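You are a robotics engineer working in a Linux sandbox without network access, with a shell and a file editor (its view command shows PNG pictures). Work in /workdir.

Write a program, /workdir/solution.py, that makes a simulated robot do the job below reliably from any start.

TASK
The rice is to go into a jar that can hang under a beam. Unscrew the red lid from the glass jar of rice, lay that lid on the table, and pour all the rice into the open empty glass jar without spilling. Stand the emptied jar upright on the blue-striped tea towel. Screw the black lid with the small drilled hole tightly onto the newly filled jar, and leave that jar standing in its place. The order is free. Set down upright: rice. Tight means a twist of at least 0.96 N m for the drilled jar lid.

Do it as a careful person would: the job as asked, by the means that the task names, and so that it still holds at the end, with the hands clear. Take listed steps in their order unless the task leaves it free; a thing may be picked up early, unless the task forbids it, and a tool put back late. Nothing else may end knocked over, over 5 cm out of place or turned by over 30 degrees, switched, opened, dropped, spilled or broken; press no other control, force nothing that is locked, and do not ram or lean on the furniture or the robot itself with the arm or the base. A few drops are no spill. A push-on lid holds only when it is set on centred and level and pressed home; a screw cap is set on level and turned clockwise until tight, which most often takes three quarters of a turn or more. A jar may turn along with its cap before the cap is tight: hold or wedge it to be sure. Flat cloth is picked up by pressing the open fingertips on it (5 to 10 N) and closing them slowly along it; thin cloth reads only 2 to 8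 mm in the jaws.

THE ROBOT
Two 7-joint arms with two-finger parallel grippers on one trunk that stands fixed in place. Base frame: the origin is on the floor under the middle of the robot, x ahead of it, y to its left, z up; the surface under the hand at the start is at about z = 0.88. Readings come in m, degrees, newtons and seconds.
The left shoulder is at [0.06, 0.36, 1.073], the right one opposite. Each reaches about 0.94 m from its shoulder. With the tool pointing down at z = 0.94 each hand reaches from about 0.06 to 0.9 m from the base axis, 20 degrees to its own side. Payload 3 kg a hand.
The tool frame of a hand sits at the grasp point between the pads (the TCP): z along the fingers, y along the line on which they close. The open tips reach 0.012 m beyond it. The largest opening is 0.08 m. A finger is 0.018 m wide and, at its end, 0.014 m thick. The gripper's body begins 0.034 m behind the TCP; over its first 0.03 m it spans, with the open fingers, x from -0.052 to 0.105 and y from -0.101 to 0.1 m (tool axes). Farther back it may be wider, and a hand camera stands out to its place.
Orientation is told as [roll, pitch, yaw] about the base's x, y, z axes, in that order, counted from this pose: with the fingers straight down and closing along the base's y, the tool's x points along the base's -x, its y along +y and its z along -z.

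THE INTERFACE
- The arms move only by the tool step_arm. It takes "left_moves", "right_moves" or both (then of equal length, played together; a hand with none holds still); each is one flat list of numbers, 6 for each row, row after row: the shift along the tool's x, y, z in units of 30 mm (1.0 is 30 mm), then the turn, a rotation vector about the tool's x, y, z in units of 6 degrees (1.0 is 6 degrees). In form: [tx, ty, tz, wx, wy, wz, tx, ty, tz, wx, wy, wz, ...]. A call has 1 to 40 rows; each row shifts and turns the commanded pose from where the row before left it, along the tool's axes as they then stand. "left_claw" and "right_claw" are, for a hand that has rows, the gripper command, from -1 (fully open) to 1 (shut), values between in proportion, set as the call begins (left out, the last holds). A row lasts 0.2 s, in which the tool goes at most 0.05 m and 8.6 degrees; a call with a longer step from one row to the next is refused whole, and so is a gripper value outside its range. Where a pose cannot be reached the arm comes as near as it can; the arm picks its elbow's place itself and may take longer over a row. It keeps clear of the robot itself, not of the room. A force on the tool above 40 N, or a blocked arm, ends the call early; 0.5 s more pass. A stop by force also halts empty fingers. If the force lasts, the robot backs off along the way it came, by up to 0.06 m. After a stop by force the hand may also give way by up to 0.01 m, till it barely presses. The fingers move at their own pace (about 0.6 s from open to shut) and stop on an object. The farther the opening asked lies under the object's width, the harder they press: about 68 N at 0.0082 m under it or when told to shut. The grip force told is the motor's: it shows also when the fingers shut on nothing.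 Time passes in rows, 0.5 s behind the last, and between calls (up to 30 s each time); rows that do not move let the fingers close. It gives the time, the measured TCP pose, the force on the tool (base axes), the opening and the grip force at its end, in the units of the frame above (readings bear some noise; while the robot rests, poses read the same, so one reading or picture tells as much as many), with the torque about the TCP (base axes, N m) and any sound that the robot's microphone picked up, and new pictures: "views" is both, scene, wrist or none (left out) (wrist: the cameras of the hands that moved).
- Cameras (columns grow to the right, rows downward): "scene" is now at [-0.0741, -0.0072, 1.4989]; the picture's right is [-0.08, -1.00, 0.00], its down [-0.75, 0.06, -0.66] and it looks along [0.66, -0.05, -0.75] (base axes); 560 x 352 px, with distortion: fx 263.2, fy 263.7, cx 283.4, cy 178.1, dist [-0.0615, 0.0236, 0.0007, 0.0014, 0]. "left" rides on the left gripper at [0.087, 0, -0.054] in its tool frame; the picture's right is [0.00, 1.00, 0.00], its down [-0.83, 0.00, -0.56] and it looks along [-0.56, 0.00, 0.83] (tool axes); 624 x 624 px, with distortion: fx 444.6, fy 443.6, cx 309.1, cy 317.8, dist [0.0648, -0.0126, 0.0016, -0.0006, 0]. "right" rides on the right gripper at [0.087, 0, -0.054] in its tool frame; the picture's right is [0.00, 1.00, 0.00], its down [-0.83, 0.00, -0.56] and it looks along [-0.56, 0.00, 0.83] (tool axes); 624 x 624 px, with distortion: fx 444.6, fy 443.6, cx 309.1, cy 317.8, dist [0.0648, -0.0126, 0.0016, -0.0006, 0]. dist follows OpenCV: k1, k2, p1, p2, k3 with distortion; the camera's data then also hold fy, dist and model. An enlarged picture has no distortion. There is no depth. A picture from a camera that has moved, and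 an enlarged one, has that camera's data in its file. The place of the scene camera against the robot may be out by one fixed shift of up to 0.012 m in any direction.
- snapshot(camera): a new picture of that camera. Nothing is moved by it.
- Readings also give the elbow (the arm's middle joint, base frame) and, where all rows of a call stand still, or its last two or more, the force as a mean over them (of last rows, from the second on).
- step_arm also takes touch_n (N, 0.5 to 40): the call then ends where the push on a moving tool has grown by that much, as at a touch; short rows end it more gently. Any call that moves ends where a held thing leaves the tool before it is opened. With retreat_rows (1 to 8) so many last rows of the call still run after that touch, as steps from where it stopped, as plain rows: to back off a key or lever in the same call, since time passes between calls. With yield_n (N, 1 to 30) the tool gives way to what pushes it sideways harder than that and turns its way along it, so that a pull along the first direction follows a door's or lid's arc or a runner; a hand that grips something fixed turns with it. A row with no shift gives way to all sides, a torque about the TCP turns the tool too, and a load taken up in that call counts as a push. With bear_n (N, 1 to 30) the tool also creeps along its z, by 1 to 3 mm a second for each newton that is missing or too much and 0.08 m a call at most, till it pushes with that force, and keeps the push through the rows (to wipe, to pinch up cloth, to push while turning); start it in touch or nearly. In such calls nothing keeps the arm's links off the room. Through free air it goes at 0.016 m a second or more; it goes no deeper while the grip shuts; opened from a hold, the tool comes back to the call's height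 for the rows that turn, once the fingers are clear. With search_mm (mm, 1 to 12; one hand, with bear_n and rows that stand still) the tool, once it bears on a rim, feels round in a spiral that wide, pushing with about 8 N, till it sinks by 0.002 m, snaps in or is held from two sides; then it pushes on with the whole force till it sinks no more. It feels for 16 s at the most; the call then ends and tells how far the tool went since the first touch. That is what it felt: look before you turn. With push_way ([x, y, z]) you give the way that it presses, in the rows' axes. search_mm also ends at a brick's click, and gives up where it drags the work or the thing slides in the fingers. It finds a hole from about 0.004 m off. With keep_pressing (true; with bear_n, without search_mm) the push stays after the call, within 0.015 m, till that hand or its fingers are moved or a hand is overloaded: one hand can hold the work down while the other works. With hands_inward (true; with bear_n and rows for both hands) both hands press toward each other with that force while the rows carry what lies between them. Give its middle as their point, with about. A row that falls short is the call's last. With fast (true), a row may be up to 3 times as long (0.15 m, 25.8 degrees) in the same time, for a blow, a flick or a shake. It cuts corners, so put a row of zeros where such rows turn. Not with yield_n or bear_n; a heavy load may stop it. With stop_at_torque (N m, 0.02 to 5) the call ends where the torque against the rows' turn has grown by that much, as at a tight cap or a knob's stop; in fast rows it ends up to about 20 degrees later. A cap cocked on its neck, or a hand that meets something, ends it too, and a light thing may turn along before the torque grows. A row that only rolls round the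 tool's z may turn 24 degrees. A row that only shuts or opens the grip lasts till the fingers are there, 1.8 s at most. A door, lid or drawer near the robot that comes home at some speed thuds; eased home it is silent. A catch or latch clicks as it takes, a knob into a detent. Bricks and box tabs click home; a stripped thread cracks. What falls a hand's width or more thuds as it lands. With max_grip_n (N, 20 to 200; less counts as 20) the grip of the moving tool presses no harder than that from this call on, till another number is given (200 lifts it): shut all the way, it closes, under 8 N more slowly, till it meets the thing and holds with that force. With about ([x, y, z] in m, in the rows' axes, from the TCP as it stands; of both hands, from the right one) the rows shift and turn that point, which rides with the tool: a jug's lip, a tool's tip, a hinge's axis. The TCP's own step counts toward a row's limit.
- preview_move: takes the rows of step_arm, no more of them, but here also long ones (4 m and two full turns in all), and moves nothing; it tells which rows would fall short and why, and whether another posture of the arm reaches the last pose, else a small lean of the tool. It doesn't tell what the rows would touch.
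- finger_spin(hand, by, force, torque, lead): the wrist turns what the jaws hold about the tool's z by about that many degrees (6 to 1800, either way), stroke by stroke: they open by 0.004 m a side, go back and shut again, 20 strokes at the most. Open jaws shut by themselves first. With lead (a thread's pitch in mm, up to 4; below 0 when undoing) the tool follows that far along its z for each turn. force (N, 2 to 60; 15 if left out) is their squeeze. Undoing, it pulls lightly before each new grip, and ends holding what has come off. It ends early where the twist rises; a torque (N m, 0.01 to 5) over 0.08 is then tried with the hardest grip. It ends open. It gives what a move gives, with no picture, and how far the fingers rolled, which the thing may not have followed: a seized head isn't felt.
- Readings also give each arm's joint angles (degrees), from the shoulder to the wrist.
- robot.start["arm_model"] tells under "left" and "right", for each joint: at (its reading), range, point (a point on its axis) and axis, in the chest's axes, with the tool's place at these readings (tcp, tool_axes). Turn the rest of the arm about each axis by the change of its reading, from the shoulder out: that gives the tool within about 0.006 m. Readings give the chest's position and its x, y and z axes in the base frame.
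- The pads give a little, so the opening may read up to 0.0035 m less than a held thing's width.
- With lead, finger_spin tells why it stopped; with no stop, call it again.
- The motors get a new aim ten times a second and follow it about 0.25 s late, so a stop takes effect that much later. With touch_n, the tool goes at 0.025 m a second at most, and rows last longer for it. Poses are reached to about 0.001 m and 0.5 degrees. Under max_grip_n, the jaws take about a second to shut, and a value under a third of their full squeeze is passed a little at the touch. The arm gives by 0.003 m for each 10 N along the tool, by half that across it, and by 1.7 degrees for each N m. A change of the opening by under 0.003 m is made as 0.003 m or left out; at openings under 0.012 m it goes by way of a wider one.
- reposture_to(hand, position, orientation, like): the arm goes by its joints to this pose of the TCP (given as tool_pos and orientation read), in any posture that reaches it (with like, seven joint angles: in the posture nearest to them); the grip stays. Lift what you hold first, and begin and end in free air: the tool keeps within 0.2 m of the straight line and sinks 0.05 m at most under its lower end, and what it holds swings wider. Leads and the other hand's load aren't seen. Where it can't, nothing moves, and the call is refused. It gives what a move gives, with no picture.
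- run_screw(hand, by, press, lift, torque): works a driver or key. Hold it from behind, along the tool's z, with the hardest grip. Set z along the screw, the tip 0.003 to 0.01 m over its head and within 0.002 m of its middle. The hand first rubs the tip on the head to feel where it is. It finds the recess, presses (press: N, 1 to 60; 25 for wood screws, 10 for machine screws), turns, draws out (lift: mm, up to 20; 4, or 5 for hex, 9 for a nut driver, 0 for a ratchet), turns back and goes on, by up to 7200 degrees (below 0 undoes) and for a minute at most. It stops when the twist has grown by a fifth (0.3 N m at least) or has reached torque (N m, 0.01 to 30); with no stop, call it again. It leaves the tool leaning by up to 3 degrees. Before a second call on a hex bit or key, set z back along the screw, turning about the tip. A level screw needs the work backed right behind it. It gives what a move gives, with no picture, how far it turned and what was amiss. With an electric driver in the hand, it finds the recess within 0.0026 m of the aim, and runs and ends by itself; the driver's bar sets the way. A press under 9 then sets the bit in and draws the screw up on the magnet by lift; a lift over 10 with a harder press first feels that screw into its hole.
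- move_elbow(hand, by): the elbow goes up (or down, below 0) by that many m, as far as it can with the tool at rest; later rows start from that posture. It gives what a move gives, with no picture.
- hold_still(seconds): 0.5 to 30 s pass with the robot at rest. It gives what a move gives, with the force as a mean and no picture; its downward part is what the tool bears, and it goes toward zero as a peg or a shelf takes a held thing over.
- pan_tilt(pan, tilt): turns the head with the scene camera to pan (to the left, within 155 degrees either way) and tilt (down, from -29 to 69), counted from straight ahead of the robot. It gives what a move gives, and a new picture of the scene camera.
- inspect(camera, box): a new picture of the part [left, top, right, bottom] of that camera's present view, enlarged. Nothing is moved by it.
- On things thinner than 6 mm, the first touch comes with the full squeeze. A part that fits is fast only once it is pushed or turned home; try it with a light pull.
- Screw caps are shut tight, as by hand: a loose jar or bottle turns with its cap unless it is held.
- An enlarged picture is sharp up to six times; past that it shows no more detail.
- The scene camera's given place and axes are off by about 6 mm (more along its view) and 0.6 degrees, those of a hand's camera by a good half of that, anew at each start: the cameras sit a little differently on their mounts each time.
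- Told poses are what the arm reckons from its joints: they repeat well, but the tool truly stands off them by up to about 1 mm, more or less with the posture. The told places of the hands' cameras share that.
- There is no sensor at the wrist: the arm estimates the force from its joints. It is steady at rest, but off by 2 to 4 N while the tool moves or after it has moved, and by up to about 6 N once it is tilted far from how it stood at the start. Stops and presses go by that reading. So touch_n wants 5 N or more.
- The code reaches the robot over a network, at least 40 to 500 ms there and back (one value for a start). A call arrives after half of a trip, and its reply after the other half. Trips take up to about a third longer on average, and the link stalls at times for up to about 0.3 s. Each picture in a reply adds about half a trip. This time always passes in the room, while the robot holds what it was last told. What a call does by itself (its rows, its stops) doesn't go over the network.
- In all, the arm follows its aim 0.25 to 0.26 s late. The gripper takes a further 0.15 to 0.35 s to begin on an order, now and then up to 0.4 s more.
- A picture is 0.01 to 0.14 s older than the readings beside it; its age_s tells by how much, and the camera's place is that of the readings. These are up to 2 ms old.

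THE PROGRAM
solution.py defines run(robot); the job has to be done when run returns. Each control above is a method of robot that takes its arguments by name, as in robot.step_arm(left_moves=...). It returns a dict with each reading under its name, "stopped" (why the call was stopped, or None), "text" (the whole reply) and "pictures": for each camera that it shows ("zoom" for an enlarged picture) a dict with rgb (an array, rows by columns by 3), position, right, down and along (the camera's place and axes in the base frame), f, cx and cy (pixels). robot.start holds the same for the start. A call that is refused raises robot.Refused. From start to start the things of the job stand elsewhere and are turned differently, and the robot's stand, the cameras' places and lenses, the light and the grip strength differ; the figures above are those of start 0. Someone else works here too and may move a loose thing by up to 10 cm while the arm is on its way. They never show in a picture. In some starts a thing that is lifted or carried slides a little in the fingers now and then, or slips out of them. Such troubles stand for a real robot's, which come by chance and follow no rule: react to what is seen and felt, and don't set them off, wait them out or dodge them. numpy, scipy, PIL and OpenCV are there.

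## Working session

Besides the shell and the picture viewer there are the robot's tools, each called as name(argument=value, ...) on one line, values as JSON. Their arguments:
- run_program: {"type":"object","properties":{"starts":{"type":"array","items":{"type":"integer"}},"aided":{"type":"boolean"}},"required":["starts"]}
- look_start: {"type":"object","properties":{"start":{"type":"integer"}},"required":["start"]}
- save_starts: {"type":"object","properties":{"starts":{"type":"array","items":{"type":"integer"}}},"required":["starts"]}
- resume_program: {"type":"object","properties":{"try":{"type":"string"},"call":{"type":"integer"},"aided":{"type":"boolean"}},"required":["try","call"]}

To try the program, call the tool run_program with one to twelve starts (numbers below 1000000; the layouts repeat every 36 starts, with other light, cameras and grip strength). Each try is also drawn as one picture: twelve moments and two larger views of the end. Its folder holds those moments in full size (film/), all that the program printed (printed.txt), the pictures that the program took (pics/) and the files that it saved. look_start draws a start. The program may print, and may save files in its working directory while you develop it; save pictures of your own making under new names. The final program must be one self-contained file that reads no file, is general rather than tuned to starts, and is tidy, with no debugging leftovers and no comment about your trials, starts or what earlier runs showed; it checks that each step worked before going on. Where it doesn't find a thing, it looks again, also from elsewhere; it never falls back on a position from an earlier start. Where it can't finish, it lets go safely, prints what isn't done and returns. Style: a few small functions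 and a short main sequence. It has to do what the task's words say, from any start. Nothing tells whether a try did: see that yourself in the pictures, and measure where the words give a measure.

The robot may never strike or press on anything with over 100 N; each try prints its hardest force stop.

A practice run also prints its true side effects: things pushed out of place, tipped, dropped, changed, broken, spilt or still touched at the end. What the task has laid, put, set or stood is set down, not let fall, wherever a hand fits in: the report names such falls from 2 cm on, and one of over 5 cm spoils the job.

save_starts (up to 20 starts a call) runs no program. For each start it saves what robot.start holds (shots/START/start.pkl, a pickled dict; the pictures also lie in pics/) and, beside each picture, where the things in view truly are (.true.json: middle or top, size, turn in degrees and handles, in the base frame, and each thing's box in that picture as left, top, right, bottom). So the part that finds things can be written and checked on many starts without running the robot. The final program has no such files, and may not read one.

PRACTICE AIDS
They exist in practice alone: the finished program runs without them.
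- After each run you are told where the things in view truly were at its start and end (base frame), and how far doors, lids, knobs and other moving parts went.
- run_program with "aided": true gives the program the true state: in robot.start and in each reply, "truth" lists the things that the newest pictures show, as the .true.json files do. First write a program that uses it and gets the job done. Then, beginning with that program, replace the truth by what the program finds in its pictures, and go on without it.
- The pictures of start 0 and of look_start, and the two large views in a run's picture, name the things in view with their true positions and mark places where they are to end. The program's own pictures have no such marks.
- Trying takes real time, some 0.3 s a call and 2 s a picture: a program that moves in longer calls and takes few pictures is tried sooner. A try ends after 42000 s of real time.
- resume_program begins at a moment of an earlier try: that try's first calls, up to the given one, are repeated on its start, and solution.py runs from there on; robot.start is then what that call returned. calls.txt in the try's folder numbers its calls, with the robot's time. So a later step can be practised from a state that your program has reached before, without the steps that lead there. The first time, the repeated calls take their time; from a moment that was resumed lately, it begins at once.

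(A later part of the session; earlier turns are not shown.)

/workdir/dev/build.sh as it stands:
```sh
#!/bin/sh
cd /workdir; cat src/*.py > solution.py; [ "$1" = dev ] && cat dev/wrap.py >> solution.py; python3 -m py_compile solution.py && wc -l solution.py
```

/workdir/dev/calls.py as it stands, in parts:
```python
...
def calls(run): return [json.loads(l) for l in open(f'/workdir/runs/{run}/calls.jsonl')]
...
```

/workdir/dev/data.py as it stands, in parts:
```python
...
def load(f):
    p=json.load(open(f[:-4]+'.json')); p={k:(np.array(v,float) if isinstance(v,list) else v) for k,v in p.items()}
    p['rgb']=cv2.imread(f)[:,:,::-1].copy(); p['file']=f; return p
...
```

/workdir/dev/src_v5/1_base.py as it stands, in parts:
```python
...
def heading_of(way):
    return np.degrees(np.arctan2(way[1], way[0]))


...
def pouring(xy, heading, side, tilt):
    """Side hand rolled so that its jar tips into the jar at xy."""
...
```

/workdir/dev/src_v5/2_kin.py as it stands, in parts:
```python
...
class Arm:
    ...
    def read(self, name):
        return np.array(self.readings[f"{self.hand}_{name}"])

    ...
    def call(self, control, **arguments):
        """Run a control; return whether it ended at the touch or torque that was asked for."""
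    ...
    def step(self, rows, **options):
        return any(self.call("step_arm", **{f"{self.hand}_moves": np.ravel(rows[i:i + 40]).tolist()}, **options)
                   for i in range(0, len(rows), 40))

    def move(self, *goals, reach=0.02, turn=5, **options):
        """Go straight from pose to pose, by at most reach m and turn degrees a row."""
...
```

```bash
cd /workdir; python3 - <<'E'
import json
C=[json.loads(l) for l in open('runs/039_start111/calls.jsonl')]
for c in C:
    if c['n'] in (151,153,154):
        print({k:v for k,v in c.items() if k not in('args','text','truth')})
        print(c['name'],[k for k in c['args']], [(t['name'],t['centre'],t.get('tilt')) for t in c.get('truth',[]) if 'jar' in t['name'] or 'rice' in t['name']])
E
grep -n "slip" runs/039_start111/log.txt; ls runs/039_start111/pics | tail -40; cat src/3_vision.py
```

```text
{'n': 151, 'name': 'step_arm', 'stopped': None, 't': 261.4, 'left_tool_pos': [0.6628, -0.1266, 1.0918], 'left_orientation': [89.7, -59.8, -74.6], 'left_contact_force': [2.4, 0.0, -5.9], 'left_wrist_torque': [0.07, -0.5, -0.14], 'left_width': 0.0702, 'left_grip_force': 67.2, 'left_joint angles': [36.6, 34.9, 18.5, 90.6, -111.4, 76.7, 94.3], 'left_elbow': [0.2409, 0.193, 1.287], 'right_tool_pos': [0.7176, -0.0871, 1.155], 'right_orientation': [-0.3, 0.0, -160.0], 'right_contact_force': [-4.8, -0.6, -1.7], 'right_wrist_torque': [-0.12, -0.57, 0.09], 'right_width': 0.0799, 'right_grip_force': 0.1, 'right_joint angles': [-10.5, 44.2, 60.2, 59.4, -37.0, 93.7, -162.1], 'right_elbow': [0.319, -0.335, 1.2711], "left joints allow a turn about the tool's z of": [300.0, -20.0], 'chest position': [-0.0, 0.0, 1.0728], 'chest axes': [[1.0, 0.0, 0.0], [0.0, 1.0, 0.0], [0.0, 0.0, 1.0]], 'head pan, tilt': [7.9, 33.6]}
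step_arm ['left_moves'] [('rice jar', [0.666, -0.126, 1.091], 150), ('jam jar', [0.662, -0.106, 0.942], 0), ('jar lid', [0.788, -0.379, 0.885], 0), ('drilled jar lid', [0.424, 0.127, 0.885], 0)]
{'n': 153, 'name': 'step_arm', 'stopped': None, 't': 265.2, 'left_tool_pos': [0.6579, -0.1119, 1.0966], 'left_orientation': [90.5, -75.0, -75.5], 'left_contact_force': [2.7, 0.6, -5.9], 'left_wrist_torque': [0.18, -0.51, -0.09], 'left_width': 0.0702, 'left_grip_force': 66.5, 'left_joint angles': [35.2, 32.1, 19.1, 94.6, -111.9, 76.5, 110.8], 'left_elbow': [0.236, 0.2031, 1.299], 'right_tool_pos': [0.7176, -0.0871, 1.155], 'right_orientation': [-0.3, 0.0, -160.0], 'right_contact_force': [-4.4, -0.5, -1.8], 'right_wrist_torque': [-0.11, -0.53, 0.11], 'right_width': 0.0799, 'right_grip_force': 0.0, 'right_joint angles': [-10.5, 44.2, 60.1, 59.4, -37.0, 93.7, -162.1], 'right_elbow': [0.319, -0.335, 1.2711], "left joints allow a turn about the tool's z of": [320.0, -10.0], 'chest position': [-0.0, 0.0, 1.0728], 'chest axes': [[1.0, 0.0, 0.0], [0.0, 1.0, 0.0], [0.0, 0.0, 1.0]], 'head pan, tilt': [7.9, 33.6]}
step_arm ['left_moves'] [('rice jar', [0.662, -0.111, 1.095], 165), ('jam jar', [0.662, -0.106, 0.942], 0), ('jar lid', [0.788, -0.379, 0.885], 0), ('drilled jar lid', [0.424, 0.127, 0.885], 0)]
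{'n': 154, 'name': 'hold_still', 'stopped': None, 't': 267.2, 'left_tool_pos': [0.6579, -0.112, 1.0964], 'left_orientation': [90.5, -74.9, -75.6], 'left_contact_force': [2.8, 0.6, -5.9], 'left_mean force': [2.8, 0.65, -5.88], 'left_wrist_torque': [0.18, -0.51, -0.09], 'left_width': 0.0702, 'left_grip_force': 67.0, 'left_joint angles': [35.2, 32.1, 19.1, 94.6, -111.9, 76.5, 110.7], 'left_elbow': [0.236, 0.2031, 1.299], 'right_tool_pos': [0.7176, -0.0871, 1.155], 'right_orientation': [-0.3, 0.0, -160.0], 'right_contact_force': [-4.4, -0.6, -1.8], 'right_mean force': [-4.35, -0.58, -1.79], 'right_wrist_torque': [-0.1, -0.53, 0.11], 'right_width': 0.0799, 'right_grip_force': 0.0, 'right_joint angles': [-10.5, 44.2, 60.1, 59.4, -37.0, 93.7, -162.1], 'right_elbow': [0.319, -0.335, 1.2711], 'chest position': [-0.0, 0.0, 1.0728], 'chest axes': [[1.0, 0.0, 0.0], [0.0, 1.0, 0.0], [0.0, 0.0, 1.0]], 'head pan, tilt': [7.9, 33.6]}
hold_still ['seconds'] [('rice jar', [0.662, -0.111, 1.095], 165), ('jam jar', [0.662, -0.106, 0.942], 0), ('jar lid', [0.788, -0.379, 0.885], 0), ('drilled jar lid', [0.424, 0.127, 0.885], 0)]
38:140 t=238   slip 0,0.0 at 60 true -1,-1 w 0.0702
39:142 t=242   slip 0,0.0 at 75 true -1,0 w 0.0702
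40:144 t=246   slip 0,0.0 at 90 true -0,-0 w 0.0702
41:146 t=250   slip 0,0.0 at 105 true -0,0 w 0.0702
42:148 t=254   slip 0,0.0 at 120 true -0,0 w 0.0702
43:150 t=258   slip 0,0.0 at 135 true -1,-0 w 0.0702
44:152 t=261   slip 0,0.0 at 150 true -1,0 w 0.0702
154_right.json
154_right.png
169_right.json
169_right.png
170_left.json
170_left.png
172_left.json
172_left.png
175_left.json
175_left.png
177_left.json
177_left.png
179_left.json
179_left.png
181_left.json
181_left.png
184_left.json
184_left.png
189_right.json
189_right.png
201_left.json
201_left.png
202_left.json
202_left.png
203_right.json
203_right.png
212_right.json
212_right.png
218_right.json
218_right.png
223_right.json
223_right.png
234_left.json
234_left.png
239_right.json
239_right.png
243_right.json
243_right.png
276_right.json
276_right.png
# ---------------------------------------------------------------- vision

# The circles that show on each kind of thing: (radius, depth under its top, weight).
LID_CIRCLES = [(0.0328, 0, 0.75), (0.034, LID_HEIGHT, 0.25)]
JAR_CIRCLES = [(0.0285, 0, 0.3), (0.0308, 0, 0.3), (0.0345, 0.027, 0.3), (0.035, JAR_HEIGHT, 0.1)]


def level_grid(middle, span, step):
    """Points on the table top, up to span from middle."""
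    offsets = np.arange(-round(span / step), round(span / step) + 1) * step
    x, y = np.meshgrid(middle[0] + offsets, middle[1] + offsets, indexing="ij")
    return np.dstack([x, y, np.full_like(x, TABLE)])


def colours_at(picture, points):
    """The picture's colours at a grid of points, and which of the points it shows."""
    rays = points - picture["position"]
    depth = np.maximum(rays @ picture["along"], 1e-3)
    x, y = rays @ picture["right"] / depth, rays @ picture["down"] / depth
    k1, k2, p1, p2, _ = picture.get("dist", np.zeros(5))
    square = np.minimum(x * x + y * y, 3)
    bend = 1 + k1 * square + k2 * square ** 2
    column = picture["cx"] + picture["f"] * (x * bend + 2 * p1 * x * y + p2 * (square + 2 * x * x))
    row = picture["cy"] + picture.get("fy", picture["f"]) * (y * bend + 2 * p2 * x * y + p1 * (square + 2 * y * y))
    rgb = np.asarray(picture["rgb"], np.float32)
    shown = (column > 0) & (row > 0) & (column < rgb.shape[1] - 1) & (row < rgb.shape[0] - 1)
    return cv2.remap(rgb, column.astype(np.float32), row.astype(np.float32), cv2.INTER_LINEAR,
                     borderMode=cv2.BORDER_REPLICATE), shown


def circle_match(picture, grid, radius):
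    """For each grid point, how well the edges round it follow a circle (0 to 1)."""
    step = np.linalg.norm(grid[0, 1] - grid[0, 0])
    colours, shown = colours_at(picture, grid)
    light = cv2.GaussianBlur(np.log(colours + 12), (0, 0), 0.8)
    slope = np.gradient(light, axis=0) + 1j * np.gradient(light, axis=1)
    edges = shown * (slope ** 2).sum(2) / ((np.abs(slope) ** 2).sum(2) + 0.04 ** 2)
    reach = int(radius / step) + 3
    row, column = np.mgrid[-reach:reach + 1, -reach:reach + 1]
    band = np.exp(-0.5 * (np.hypot(row, column) - radius / step) ** 2)
    circle = band / band.sum() * np.exp(2j * np.arctan2(column, row))
    return cv2.filter2D(edges.real, -1, circle.real) + cv2.filter2D(edges.imag, -1, circle.imag)


def outline_match(picture, grid, circles, top):
    return sum(weight * circle_match(picture, grid + (top - depth) * UP, radius) for radius, depth, weight in circles)


def likeness(picture, grid, thing):
    """For each grid point, how much it looks as if the thing stood there."""
    score = outline_match(picture, grid, JAR_CIRCLES if thing.colour == "glass" else LID_CIRCLES, thing.top)
    if thing.fell:
        return score
    colours, _ = colours_at(picture, grid + thing.top * UP)
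    size = int(0.04 / np.linalg.norm(grid[0, 1] - grid[0, 0]))
    red, green, blue = cv2.split(cv2.blur(colours, (size, size)))
    is_red = red > 1.6 * green
    is_black = (red < 1.15 * blue + 6) & (green < 100)
    return score * {"red": is_red, "black": is_black, "glass": ~is_red}[thing.colour]


def peak(grid, score):
    best = np.unravel_index(score.argmax(), score.shape)
    return grid[best][:2], score[best]


def locate(picture, grid, thing, raised=0.0, allowed=True):
    """The best likeness on the grid and its place, with the camera taken to be raised by so much."""
    xy, match = peak(grid, allowed * likeness({**picture, "position": picture["position"] + raised * UP}, grid, thing))
    return match, tuple(xy)


def camera_error(pictures, poses, thing):
    """The camera's offset (tool axes) at which pictures from several poses agree on a thing's place."""
    grid, fits = level_grid(thing.xy, 0.07, 0.0005), []
    terms = np.vstack([np.hstack([np.eye(2), pose[:2, :2]]) for pose in poses])
    for raised in np.arange(-0.02, 0.021, 0.002):
        matches, places = zip(*(locate(picture, grid, thing, raised) for picture in pictures))
        answer = np.linalg.lstsq(terms, np.hstack(places), rcond=None)[0]
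        miss = np.linalg.norm(terms @ answer - np.hstack(places))
        if miss < 0.004 and np.mean(matches) > SURE:
            fits.append((miss - 0.01 * np.mean(matches), *answer[2:], raised))
    if not fits:
        raise Trouble(f"the pictures of the {thing.name} do not agree")
    return np.array(min(fits)[1:])


def slip_of(arm, last, wedged):
    """How a side hand has to shift, and roll if the jar is wedged in its jaws, to make up for the jar's slipping."""
    picture, grid = arm.picture(), level_grid((0, 0), 0.046, 0.001)
    between_pads = np.all(np.abs(grid[..., :2]) < (0.0085, 0.0025), axis=-1)

    def fit(slip):
        frame = from_side((0, 0), 0) @ slip @ np.linalg.inv(arm.pose)
        view = {**picture, **{key: frame[:3, :3] @ picture[key] for key in ("position", "right", "down", "along")}}
        view["position"] += frame[:3, 3]
        return outline_match(view, grid, JAR_CIRCLES[:3], JAR_HEIGHT)[between_pads].max() - 0.25 * unlike(slip, last)

    return max((make_pose([slid, 0, 0], towards(roll), UP) for slid in np.arange(-0.016, 0.047, 0.002)
                for roll in (range(-15, 16, 3) if wedged else [0])), key=fit)


def shows_rice(picture, xy):
    """Whether the bottom of the jar at xy looks grainy."""
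    light = np.log(colours_at(picture, level_grid(xy, 0.02, 0.0005) + 0.015 * UP)[0][..., 1] + 12)
    return np.median(np.abs(cv2.GaussianBlur(light, (0, 0), 1) - cv2.GaussianBlur(light, (0, 0), 5))) > 0.03


def is_plain(picture, thing):
    """Whether a thing's top shows in one shade, as a lid's outside does but not its inside or an open jar."""
    grid = level_grid(thing.xy, JAR_RADIUS, 0.0005) + thing.top * UP
    on_top = np.linalg.norm(grid[..., :2] - thing.xy, axis=-1) < JAR_RADIUS
    dark, light = np.percentile(colours_at(picture, grid)[0][on_top, 1] + 12, (2, 60))
    return light < 1.75 * dark


def towel_depth(pictures, grid):
    """For each grid point, how far inside the edge of the blue-striped towel it lies."""
    step = np.linalg.norm(grid[0, 1] - grid[0, 0])
    window = np.ones((int(0.03 / step) | 1,) * 2, np.uint8)
    stripes = np.zeros(grid.shape[:2], np.uint8)
    for picture in pictures:
        colours, shown = colours_at(picture, grid)
        cloth = cv2.morphologyEx(colours, cv2.MORPH_CLOSE, window) + 5
        red, green, blue = cv2.split((colours + 5) / cloth)
        on_white = cloth.max(2) < 1.4 * cloth.min(2)
        stripes |= shown & on_white & (red < 0.6) & (blue > np.maximum(1.3 * red, 1.1 * green)) & (blue > 0.45)
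    return inside(hull(largest_part(stripes > 0, cv2.dilate(stripes, window, iterations=2))), step)


def background(picture, grid, sample):
    """The picture above the fingers as two masks: the table's colour at the sample points, and the ground's."""
    light = np.log(cv2.medianBlur(picture["rgb"][:int(0.72 * len(picture["rgb"]))].astype(np.uint8), 9) + 6.0)
    colours, shown = colours_at({**picture, "rgb": light}, grid)
    if not (shown & sample).any():
        return None
    red, green, blue = cv2.split(light - np.median(colours[shown & sample], axis=0))
    table = (np.hypot(red - green, blue - green) < 0.15) & (np.abs(green) < 0.65)
    ground = (red - green > -0.45) & (red - green < -0.02) & (blue - green < -0.08)
    return {**picture, "rgb": np.dstack([table, ground])}


def votes(masks, points):
    """How many of the masks show each point, how many show table behind it, and how many ground."""
    views = [colours_at(mask, points) for mask in masks]
    behind = sum(shown[..., None] & (kinds > 0.5) for kinds, shown in views)
    return sum(shown for _, shown in views), behind[..., 0], behind[..., 1]


def hull(mask):
    filled = np.zeros(mask.shape, np.uint8)
    if mask.any():
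        cv2.fillConvexPoly(filled, cv2.convexHull(cv2.findNonZero(mask.astype(np.uint8))), 1)
    return filled > 0


def largest_part(mask, joined):
    labels, _ = ndimage.label(joined)
    return mask & (labels == np.bincount(labels.ravel(), mask.ravel()).argmax())


def inside(mask, step):
    """How far inside the mask each of its points lies."""
    return ndimage.distance_transform_edt(mask) * step


class Table:
    """What is known of the table: the things of the job, the towel, free places and clutter."""

    MIDDLE, STEP = (0.5, -0.1), 0.01

    def __init__(self, things):
        self.things = things
        self.blind = []     # hand poses from which a thing was not seen
        self.grid = level_grid(self.MIDDLE, 0.7, self.STEP)
        self.towel = self.free = np.zeros(self.grid.shape[:2])
        self.set_clutter(np.where(self.grid[..., 0] > 0.3, 0.27, 0.13))

    def standing(self, but=()):
        return [thing for thing in self.things if thing.xy is not None and thing not in but]

    def distance_to_things(self, grid, but=()):
        places = [thing.xy for thing in self.standing(but)] + [(np.inf, np.inf)]
        return cdist(grid[..., :2].reshape(-1, 2), places).min(1).reshape(grid.shape[:2])

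    def guesses(self, pictures, thing):
        """The likeliest places of a thing, by the two pictures that show it best."""
        grid = level_grid(self.MIDDLE, 0.5, 0.00125)
        scores = np.sort([ndimage.maximum_filter(likeness(picture, grid, thing), 9) for picture in pictures], 0)
        score = cv2.blur(scores[-2:].mean(0), (7, 7)) * (self.distance_to_things(grid, [thing]) > 0.06)
        for _ in range(3):
            xy, _ = peak(grid, score)
            yield xy
            score *= np.linalg.norm(grid[..., :2] - xy, axis=-1) > 0.06

    def see_towel(self, pictures):
        self.towel = towel_depth(pictures, level_grid(self.MIDDLE, 0.7, self.STEP / 4))[::4, ::4]

    def see_clutter(self, pictures):
        """Anything may stand as high as it can without hiding table or ground that was seen."""
        near = self.distance_to_things(self.grid)
        masks = [background(picture, self.grid, (near > 0.05) & (near < 0.1)) for picture in pictures]
        masks = [mask for mask in masks if mask]
        shown, bare, _ = votes(masks, self.grid)
        top = (bare > 0.5 * shown) | (near < 0.05)
        self.free = inside(largest_part(top, top), self.STEP)
        hidden = (self.grid[..., 0] > 0.25) & (near > 0.05) & (inside(self.towel == 0, self.STEP) > 0.05)
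        heights = np.zeros(hidden.shape)
        for height in np.arange(0, 0.27, self.STEP):
            shown, bare, ground = votes(masks, self.grid + height * UP)
            hidden &= (shown > 0) & (bare + ground == 0)
            heights += self.STEP * hidden
        self.set_clutter(np.maximum(heights, ndimage.maximum_filter(heights * (heights > 0.2), 11)))

    def set_clutter(self, heights):
        self.heights = heights
        self.space = inside(heights[..., None] <= np.arange(40) * self.STEP, self.STEP)

    def clutter_gap(self, points):
        cells = np.round((points - self.grid[0, 0]) / self.STEP).astype(int)
        return self.space[tuple(np.moveaxis(np.clip(cells, 0, np.array(self.space.shape) - 1), -1, 0))]

    def spots(self, allowed, near, count):
        """Allowed places, well apart, the nearest to a point first."""
        places, chosen = self.grid[allowed][:, :2], []
        for place in places[np.argsort(np.linalg.norm(places - near, axis=1))]:
            if len(chosen) < count and all(np.linalg.norm(place - other) > 0.06 for other in chosen):
                chosen.append(place)
        return chosen

    def free_spots(self, near, count, but=()):
        return self.spots((self.free > 0.07) & (self.distance_to_things(self.grid, but) > 0.13), near, count)

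    def on_towel(self, xy):
        return self.towel[tuple(np.round((xy - self.grid[0, 0, :2]) / self.STEP).astype(int))] > JAR_RADIUS

    def towel_spots(self):
        return self.spots(self.towel > 0.8 * self.towel.max(), (0, 0), 3)
```

```bash
cd /workdir; cat > dev/exp_shake.py <<'E'

def run(robot):
    import pickle
    from PIL import Image
    R=dict(robot.start); R.setdefault('arm_model', pickle.load(open('/workdir/shots/3/start.pkl','rb'))['arm_model'])
    a=Arm(robot,'left',R); b=Arm(robot,'right',R); ims=[]
    def snap(tag):
        p=robot.inspect(camera='left',box=[190,0,430,240])['pictures']['zoom']['rgb']
        q=robot.snapshot(camera='right')['pictures']['right']['rgb']
        ims.append(np.vstack([cv2.resize(np.asarray(p),(400,400)),cv2.resize(np.asarray(q),(400,400))])); print(tag,a.read('tool_pos'),a.read('orientation'))
    snap('start')
    P=a.pose
    # vertical shake
    d=0.008/0.03
    a.step([[-d,0,0,0,0,0],[d,0,0,0,0,0]]*4); snap('axial 8')
    a.step([[0,d/2,0,0,0,0]]+[[0,-d,0,0,0,0],[0,d,0,0,0,0]]*3+[[0,-d/2,0,0,0,0]]); snap('side 8')
    d=0.02/0.03
    a.step([[-d,0,0,0,0,0],[d,0,0,0,0,0]]*4); snap('axial 20')
    Image.fromarray(np.hstack(ims)).save('shake.png')
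E
dev/build.sh; cat dev/exp_shake.py >> solution.py
```

```text
1220 solution.py
```

resume_program(try="039_start111", call=154, aided=true)

```text
start 111: the program ran to its end; ended at 275 s after 11 calls; force stops 0; side effects: rice jar tipped; rice jar is still touched; picture: runs/040_start111/film.png
truly, at the start (base frame, m): rice jar middle [0.701, -0.281, 0.942], turned 102.0 degrees; jam jar middle [0.662, -0.106, 0.942], turned 85.0 degrees; tea towel middle [0.617, 0.404, 0.881], its own corners [[0.396, 0.366, 0.882], [0.566, 0.192, 0.881], [0.827, 0.441, 0.882], [0.657, 0.615, 0.882]], 100% lying open; drilled jar lid middle [0.424, 0.127, 0.885], turned -45.0 degrees; jar lid middle [0.701, -0.281, 1.001], turned 102.0 degrees
truly, at the end (base frame, m): rice jar middle [0.662, -0.111, 1.095], turned -103.0 degrees; jam jar middle [0.662, -0.106, 0.942], turned 85.0 degrees; tea towel middle [0.617, 0.404, 0.881], its own corners [[0.396, 0.366, 0.882], [0.566, 0.192, 0.881], [0.827, 0.441, 0.882], [0.657, 0.615, 0.882]], 100% lying open; timber block middle [0.813, 0.021, 0.902], turned -41.0 degrees; wood screw middle [0.929, -0.131, 0.887], turned 61.0 degrees; wood screw middle [0.921, -0.14, 0.887], turned 16.0 degrees; screw tin middle [0.94, -0.12, 0.888], turned -45.0 degrees; wood screw middle [0.952, -0.108, 0.887], turned -149.0 degrees; wood screw middle [0.94, -0.122, 0.887], turned 26.0 degrees; jar lid middle [0.788, -0.379, 0.885], turned -159.0 degrees; drill driver chuck middle [1.074, -0.135, 1.098], turned to 0.0 degrees (shut 0.0, open 360.0); wood screw middle [0.96, -0.102, 0.887], turned -104.0 degrees; drilled jar lid middle [0.424, 0.127, 0.885], turned -45.0 degrees; drill driver trigger middle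 [1.091, -0.2, 1.043], slid to -0.0 (shut 0.0, open 0.009); drill driver direction switch middle [1.092, -0.218, 1.062], slid to 0.004 (shut -0.004, open 0.004); cross screwdriver middle [1.039, -0.021, 0.895], turned -37.0 degrees
truly, parts that move: gear slider slides from 0 (shut) to 10 (open) mm: 0 at the start, 0 to 0 on the way, 0 at the end; drill driver chuck turns from 0 (shut) to 360 (open) degrees: 0 at the start, 0 to 0 on the way, 0 at the end; drill driver direction switch slides from -4 (shut) to 4 (open) mm: 4 at the start, 4 to 4 on the way, 4 at the end; drill driver trigger slides from 0 (shut) to 9 (open) mm: -0 at the start, -0 to -0 on the way, -0 at the end; drill driver battery release turns from 0 (shut) to 10 (open) degrees: -0 at the start, -0 to -0 on the way, -0 at the end
start [ 0.658  -0.112   1.0962] [ 90.5 -74.9 -75.6]
axial 8 [ 0.658  -0.1119  1.0957] [ 90.6 -74.9 -75.6]
side 8 [ 0.658  -0.1116  1.0959] [ 90.5 -74.9 -75.6]
axial 20 [ 0.6575 -0.1117  1.0967] [ 90.8 -75.  -75.9]
```

```bash
cd /workdir; ls runs/040_start111
```

```text
calls.txt
film
film.png
pics
printed.txt
shake.png
solution.py
```

View /workdir/runs/040_start111/shake.png

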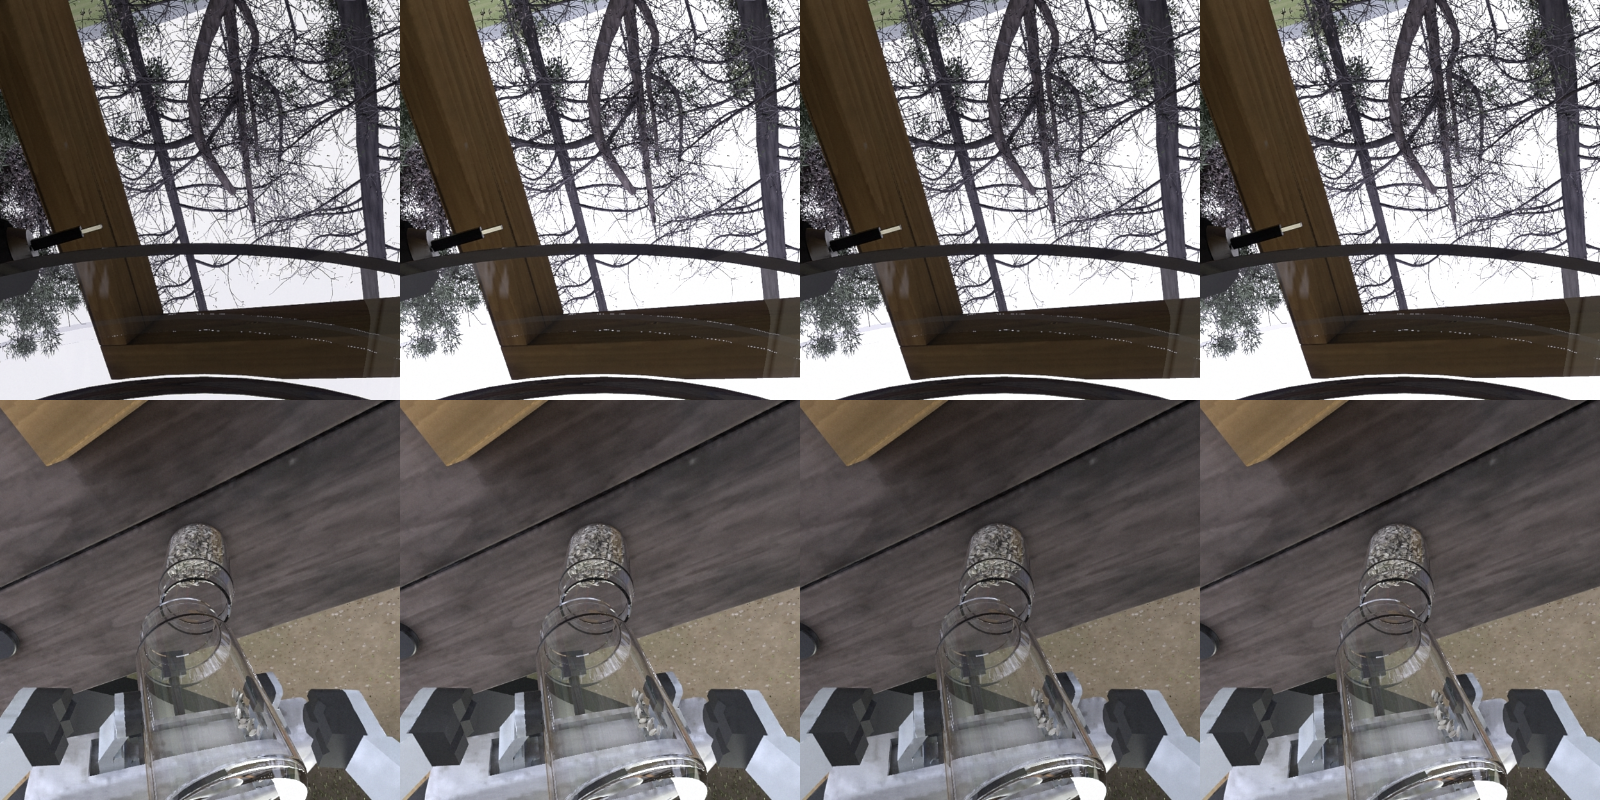

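```bash
cd /workdir; ls runs/040_start111/pics; python3 - <<'E'
from PIL import Image
import glob
f=sorted(glob.glob('runs/040_start111/pics/*_right.png'))[-1]
a=Image.open(f).convert('RGB').crop((180,280,520,620)).resize((800,800),Image.LANCZOS)
g=sorted(glob.glob('runs/039_start111/pics/15[0-3]_left.png'))
print(g)
b=Image.open(g[-1]).convert('RGB').resize((800,800),Image.LANCZOS)
o=Image.new('RGB',(1600,800)); o.paste(a,(0,0)); o.paste(b,(800,0)); o.save('dev/v.png')
E
```

```text
188_zoom.json
188_zoom.png
189_right.json
189_right.png
191_zoom.json
191_zoom.png
192_right.json
192_right.png
194_zoom.json
194_zoom.png
195_right.json
195_right.png
197_zoom.json
197_zoom.png
198_right.json
198_right.png
[]Traceback (most recent call last):
  File "<stdin>", line 7, in <module>
IndexError: list index out of range
```

View /workdir/dev/v.png

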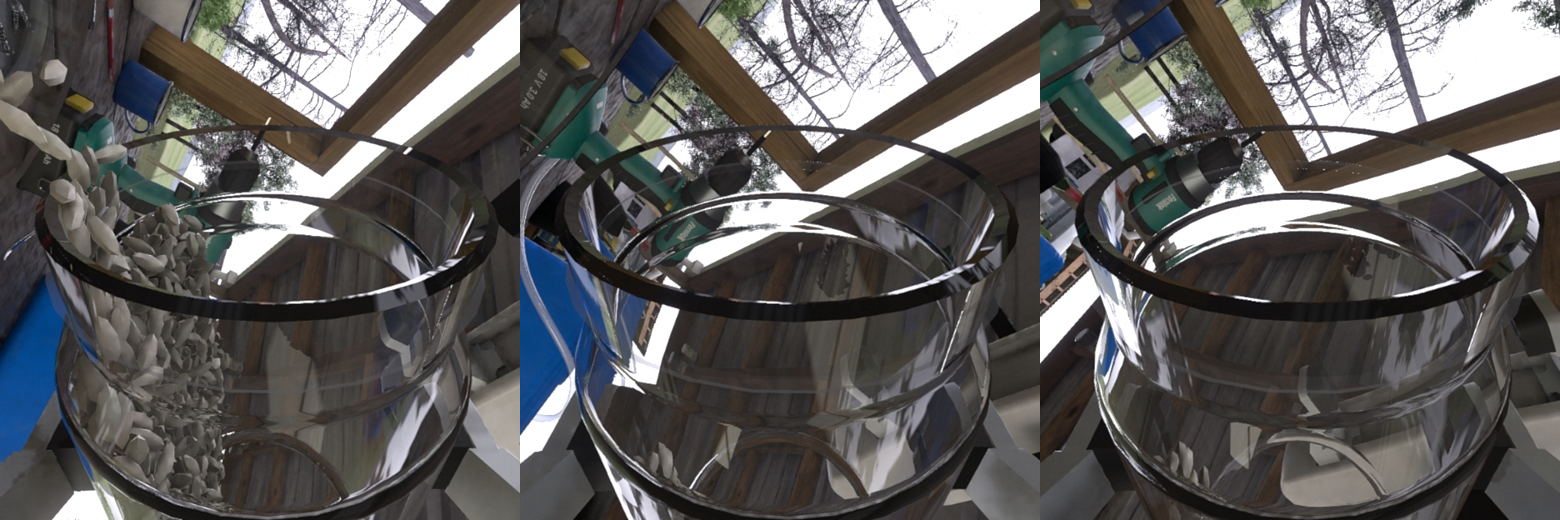

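```bash
cd /workdir; python3 - <<'E'
from PIL import Image
import glob
f=sorted(glob.glob('runs/040_start111/pics/*_right.png'))[-1]
a=Image.open(f).convert('RGB').crop((180,280,520,620)).resize((800,800),Image.LANCZOS)
g=sorted(p for p in glob.glob('runs/039_start111/pics/*_left.png') if int(p.split('/')[-1][:3])<189)
print(g[-8:])
b=Image.open(g[-1]).convert('RGB').resize((800,800),Image.LANCZOS)
o=Image.new('RGB',(1600,800)); o.paste(a,(0,0)); o.paste(b,(800,0)); o.save('dev/v.png')
E
```

```text
['runs/039_start111/pics/112_left.png', 'runs/039_start111/pics/170_left.png', 'runs/039_start111/pics/172_left.png', 'runs/039_start111/pics/175_left.png', 'runs/039_start111/pics/177_left.png', 'runs/039_start111/pics/179_left.png', 'runs/039_start111/pics/181_left.png', 'runs/039_start111/pics/184_left.png']
```

View /workdir/dev/v.png

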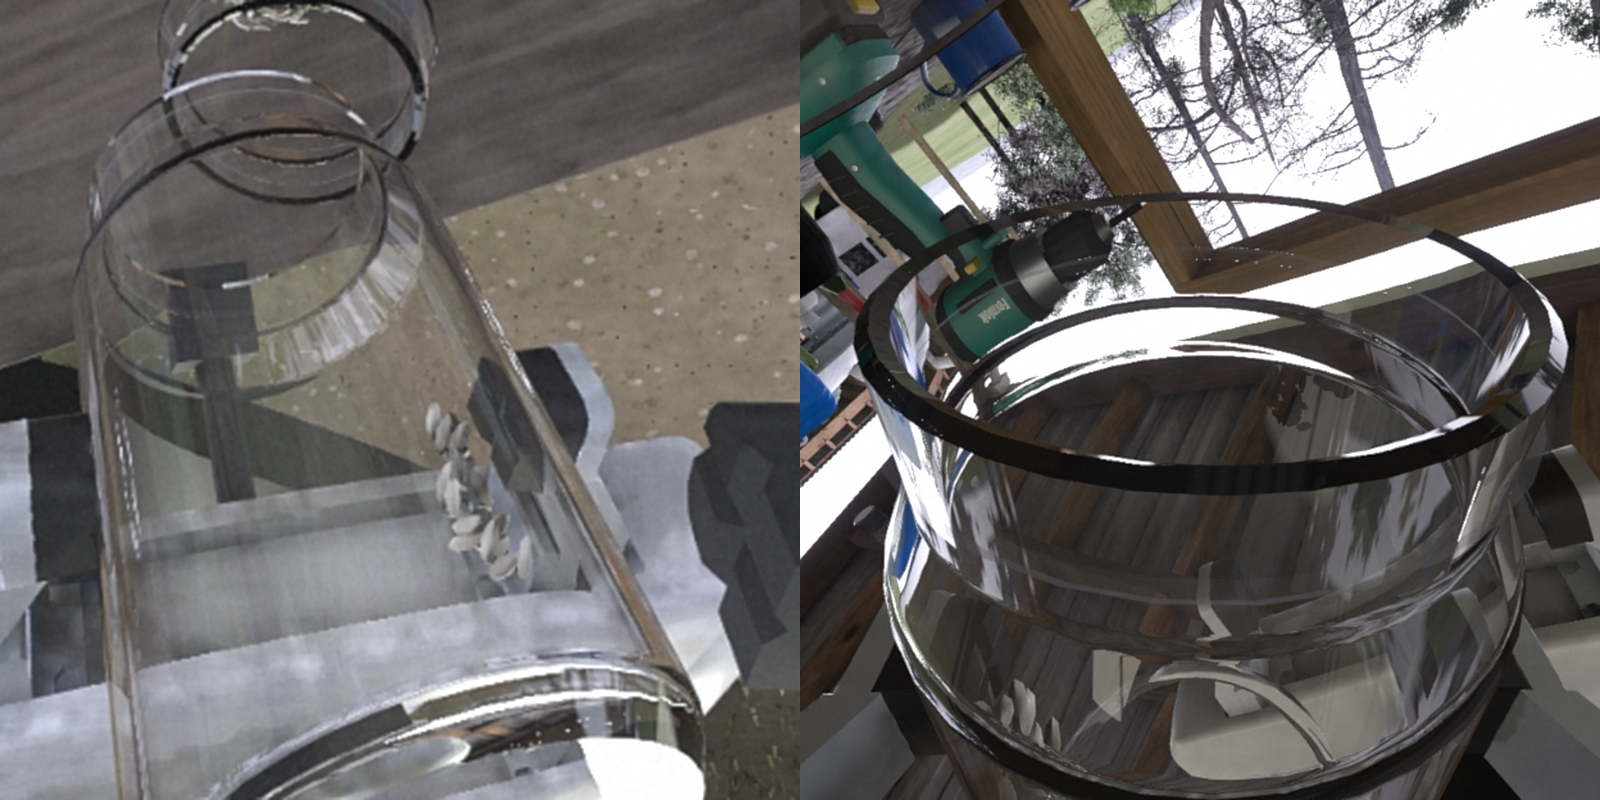

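```bash
cd /workdir; cat > dev/exp_shake.py <<'E'

def run(robot):
    import pickle
    from PIL import Image
    R=dict(robot.start); R.setdefault('arm_model', pickle.load(open('/workdir/shots/3/start.pkl','rb'))['arm_model'])
    a=Arm(robot,'left',R); b=Arm(robot,'right',R); ims=[]
    def snap(tag):
        q=robot.snapshot(camera='right')['pictures']['right']['rgb']
        ims.append(cv2.resize(np.asarray(q)[180:600,180:500],(320,420))); print(tag,a.read('tool_pos'),a.read('orientation'),a.read('width'),a.read('grip_force'))
    snap('start')
    a.step(np.zeros((8,6)),max_grip_n=45,left_claw=1); snap('45N')
    a.step(np.zeros((8,6)),max_grip_n=30,left_claw=1); snap('30N')
    a.step(np.zeros((8,6)),max_grip_n=20,left_claw=1); snap('20N')
    d=0.008/0.03
    a.step([[-d,0,0,0,0,0],[d,0,0,0,0,0]]*4); snap('axial 8')
    Image.fromarray(np.hstack(ims)).save('shake.png')
E
dev/build.sh; cat dev/exp_shake.py >> solution.py
```

```text
1220 solution.py
```

resume_program(try="039_start111", call=154, aided=true)

```text
start 111: the program ran to its end; ended at 277 s after 9 calls; force stops 0; side effects: rice jar tipped; rice jar is still touched; picture: runs/041_start111/film.png
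truly, at the start (base frame, m): rice jar middle [0.701, -0.281, 0.942], turned 102.0 degrees; jam jar middle [0.662, -0.106, 0.942], turned 85.0 degrees; tea towel middle [0.617, 0.404, 0.881], its own corners [[0.396, 0.366, 0.882], [0.566, 0.192, 0.881], [0.827, 0.441, 0.882], [0.657, 0.615, 0.882]], 100% lying open; drilled jar lid middle [0.424, 0.127, 0.885], turned -45.0 degrees; jar lid middle [0.701, -0.281, 1.001], turned 102.0 degrees
truly, at the end (base frame, m): rice jar middle [0.662, -0.111, 1.095], turned -103.0 degrees; jam jar middle [0.662, -0.106, 0.942], turned 85.0 degrees; tea towel middle [0.617, 0.404, 0.881], its own corners [[0.396, 0.366, 0.882], [0.566, 0.192, 0.881], [0.827, 0.441, 0.882], [0.657, 0.615, 0.882]], 100% lying open; timber block middle [0.813, 0.021, 0.902], turned -41.0 degrees; jar lid middle [0.788, -0.379, 0.885], turned -159.0 degrees; drill driver chuck middle [1.074, -0.135, 1.098], turned to 0.0 degrees (shut 0.0, open 360.0); drilled jar lid middle [0.424, 0.127, 0.885], turned -45.0 degrees; drill driver trigger middle [1.091, -0.2, 1.043], slid to -0.0 (shut 0.0, open 0.009); drill driver direction switch middle [1.092, -0.218, 1.062], slid to 0.004 (shut -0.004, open 0.004); cross screwdriver middle [1.039, -0.021, 0.895], turned -37.0 degrees; drill driver middle [1.093, -0.23, 1.017], turned 100.0 degrees
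truly, parts that move: drill driver chuck turns from 0 (shut) to 360 (open) degrees: 0 at the start, 0 to 0 on the way, 0 at the end; drill driver trigger slides from 0 (shut) to 9 (open) mm: -0 at the start, -0 to -0 on the way, -0 at the end; drill driver direction switch slides from -4 (shut) to 4 (open) mm: 4 at the start, 4 to 4 on the way, 4 at the end
start [ 0.658  -0.112   1.0962] [ 90.5 -74.9 -75.6] 0.0702 67.0
45N [ 0.6582 -0.1119  1.0965] [ 90.5 -74.9 -75.5] 0.0702 42.2
30N [ 0.6582 -0.112   1.0961] [ 90.4 -74.9 -75.4] 0.0706 28.5
20N [ 0.6583 -0.1119  1.0963] [ 90.3 -74.9 -75.3] 0.0706 21.7
axial 8 [ 0.6581 -0.1117  1.0965] [ 90.4 -74.9 -75.4] 0.0706 20.8
```

View /workdir/runs/041_start111/shake.png

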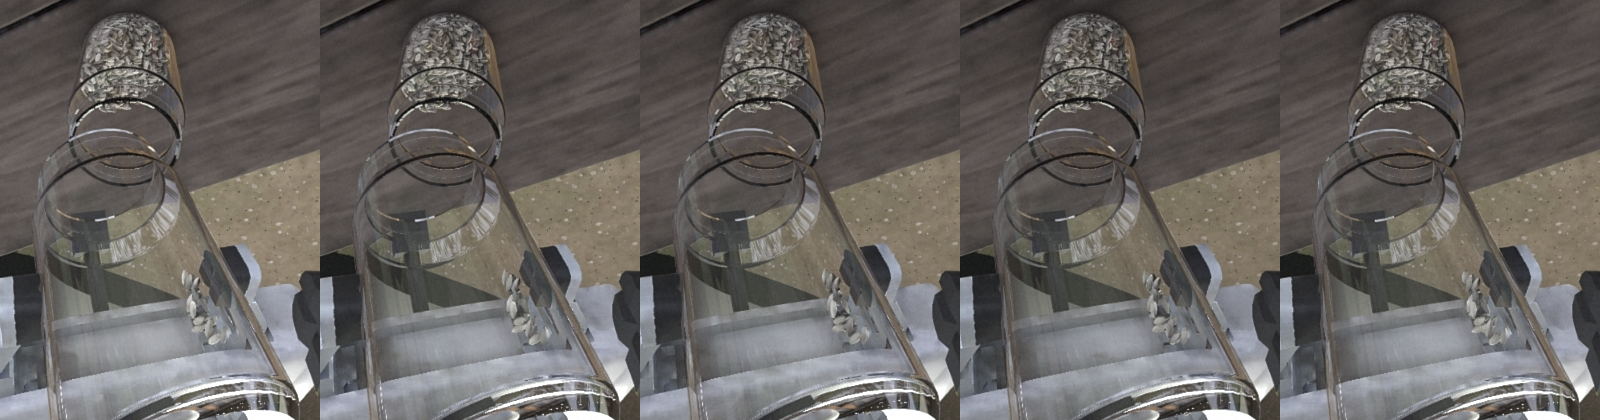

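```bash
cd /workdir; cat > dev/exp_shake.py <<'E'

def run(robot):
    import pickle
    from PIL import Image
    R=dict(robot.start); R.setdefault('arm_model', pickle.load(open('/workdir/shots/3/start.pkl','rb'))['arm_model'])
    a=Arm(robot,'left',R); b=Arm(robot,'right',R); ims=[]
    def snap(tag):
        q=robot.snapshot(camera='right')['pictures']['right']['rgb']
        ims.append(cv2.resize(np.asarray(q)[180:600,180:600],(320,320))); print(tag,a.read('tool_pos'),a.read('orientation'),a.read('width'),a.read('grip_force'))
    P=a.pose; xy=np.array([.662,-.106]); h=heading_of(P[:3,2])
    side=min((-1,1),key=lambda s:np.abs(pouring(xy,h,s,165)-P).sum()); print(side,pouring(xy,h,side,165)-P)
    go=lambda ts,**k:a.move(*[pouring(xy,h,side,t) for t in ts],**k)
    go([150,135,120,105,90,75,60]); snap('60')
    go([75,90,105,120,135,150,165],turn=2.5); a.call('hold_still',seconds=1); snap('again 165')
    go([172]); snap('172'); go([165])
    d=0.03/0.03
    a.step([[-d,0,0,0,0,0],[0]*6,[d,0,0,0,0,0],[0]*6]*3,fast=True); snap('axial 30 fast')
    go([150,135,120,105,90,75,45,0]); snap('0')
    go([45,75,90,105,120,135,150,165],turn=2.5); a.call('hold_still',seconds=1); snap('again 165')
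    Image.fromarray(np.vstack([np.hstack(ims[:3]),np.hstack(ims[3:])])).save('shake.png')
E
dev/build.sh; cat dev/exp_shake.py >> solution.py
```

```text
1220 solution.py
```

resume_program(try="039_start111", call=154, aided=true)

```text
start 111: the program ran to its end; ended at 315 s after 17 calls; force stops 0; side effects: rice jar tipped; rice jar is still touched; picture: runs/042_start111/film.png
truly, at the start (base frame, m): rice jar middle [0.701, -0.281, 0.942], turned 102.0 degrees; jam jar middle [0.662, -0.106, 0.942], turned 85.0 degrees; tea towel middle [0.617, 0.404, 0.881], its own corners [[0.396, 0.366, 0.882], [0.566, 0.192, 0.881], [0.827, 0.441, 0.882], [0.657, 0.615, 0.882]], 100% lying open; drilled jar lid middle [0.424, 0.127, 0.885], turned -45.0 degrees; jar lid middle [0.701, -0.281, 1.001], turned 102.0 degrees
truly, at the end (base frame, m): rice jar middle [0.663, -0.111, 1.096], turned -103.0 degrees; jam jar middle [0.662, -0.106, 0.942], turned 85.0 degrees; tea towel middle [0.617, 0.404, 0.881], its own corners [[0.396, 0.366, 0.882], [0.566, 0.192, 0.881], [0.827, 0.441, 0.882], [0.657, 0.615, 0.882]], 100% lying open; timber block middle [0.813, 0.021, 0.902], turned -41.0 degrees; jar lid middle [0.788, -0.379, 0.885], turned -159.0 degrees; drill driver chuck middle [1.074, -0.135, 1.098], turned to 0.0 degrees (shut 0.0, open 360.0); drilled jar lid middle [0.424, 0.127, 0.885], turned -45.0 degrees; drill driver trigger middle [1.091, -0.2, 1.043], slid to -0.0 (shut 0.0, open 0.009); drill driver direction switch middle [1.092, -0.218, 1.062], slid to 0.004 (shut -0.004, open 0.004); cross screwdriver middle [1.039, -0.021, 0.895], turned -37.0 degrees; drill driver middle [1.093, -0.23, 1.017], turned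 100.0 degrees
truly, parts that move: drill driver chuck turns from 0 (shut) to 360 (open) degrees: 0 at the start, 0 to 0 on the way, 0 at the end; drill driver trigger slides from 0 (shut) to 9 (open) mm: -0 at the start, -0 to -0 on the way, -0 at the end; drill driver direction switch slides from -4 (shut) to 4 (open) mm: 4 at the start, 4 to 4 on the way, 4 at the end
1 [[-1.69066559e-03  4.56559964e-04  2.49727138e-06  1.14796158e-03]
 [-2.18370641e-03  5.87678830e-04  6.63666920e-07  1.15795971e-03]
 [-4.53195410e-04 -1.67554433e-03 -2.27330184e-03  3.23765067e-04]
 [ 0.00000000e+00  0.00000000e+00  0.00000000e+00  0.00000000e+00]]
60 [ 0.6834 -0.2003  1.0292] [ 89.7  30.  -75.3] 0.0702 67.1
again 165 [ 0.6588 -0.111   1.0967] [ 90.8 -75.2 -76. ] 0.0702 66.8
172 [ 0.6568 -0.1021  1.0941] [ 89.6 -81.9 -74.3] 0.0702 66.9
axial 30 fast [ 0.6589 -0.1115  1.0961] [ 90.6 -75.1 -76.2] 0.0702 66.4
0 [ 0.6862 -0.2108  0.9814] [-53.5  89.9 141.7] 0.0702 66.2
again 165 [ 0.6593 -0.1113  1.0974] [ 89.7 -74.5 -75.1] 0.0702 66.3
```

View /workdir/runs/042_start111/shake.png

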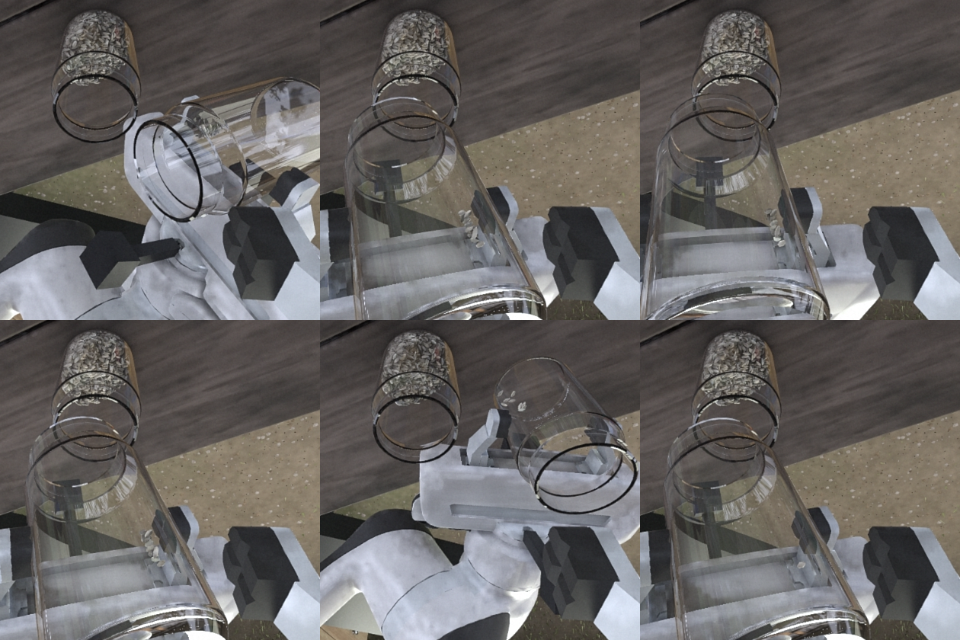

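```bash
cd /workdir; python3 - <<'E'
from PIL import Image
import glob
f=sorted(glob.glob('runs/042_start111/pics/*_right.png'))
a=Image.open(f[-2]).convert('RGB').crop((280,180,620,520)).resize((700,700),Image.LANCZOS)
b=Image.open(f[-1]).convert('RGB').crop((180,280,520,620)).resize((700,700),Image.LANCZOS)
o=Image.new('RGB',(1400,700)); o.paste(a,(0,0)); o.paste(b,(700,0)); o.save('dev/v.png')
E
grep -l "slipped out" runs/*/printed.txt | while read f; do echo $f $(grep "slipped out" $f | tr '\n' ' '); done; ls -d runs/*/log.txt | wc -l; grep -h "slid too far" runs/*/printed.txt | wc -l
```

```text
runs/016_start40/printed.txt While screwing the black lid on: the black lid slipped out of the hand.
runs/016_start42/printed.txt raise Trouble(f"the {lost.name} slipped out of the hand") <run_path>.Trouble: the black lid slipped out of the hand
runs/017_start40/printed.txt While screwing the black lid on: the black lid slipped out of the hand.
runs/032_start65/printed.txt While pouring the rice: the rice jar slipped out of the hand.
runs/033_start82/printed.txt While setting the black lid on: the black lid slipped out of the hand.
runs/034_start92/printed.txt While pouring the rice: the rice jar slipped out of the hand.
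runs/035_start100/printed.txt While setting the black lid on: the black lid slipped out of the hand.
runs/035_start99/printed.txt While laying the red lid on the table: the red lid slipped out of the hand.
69
0
```

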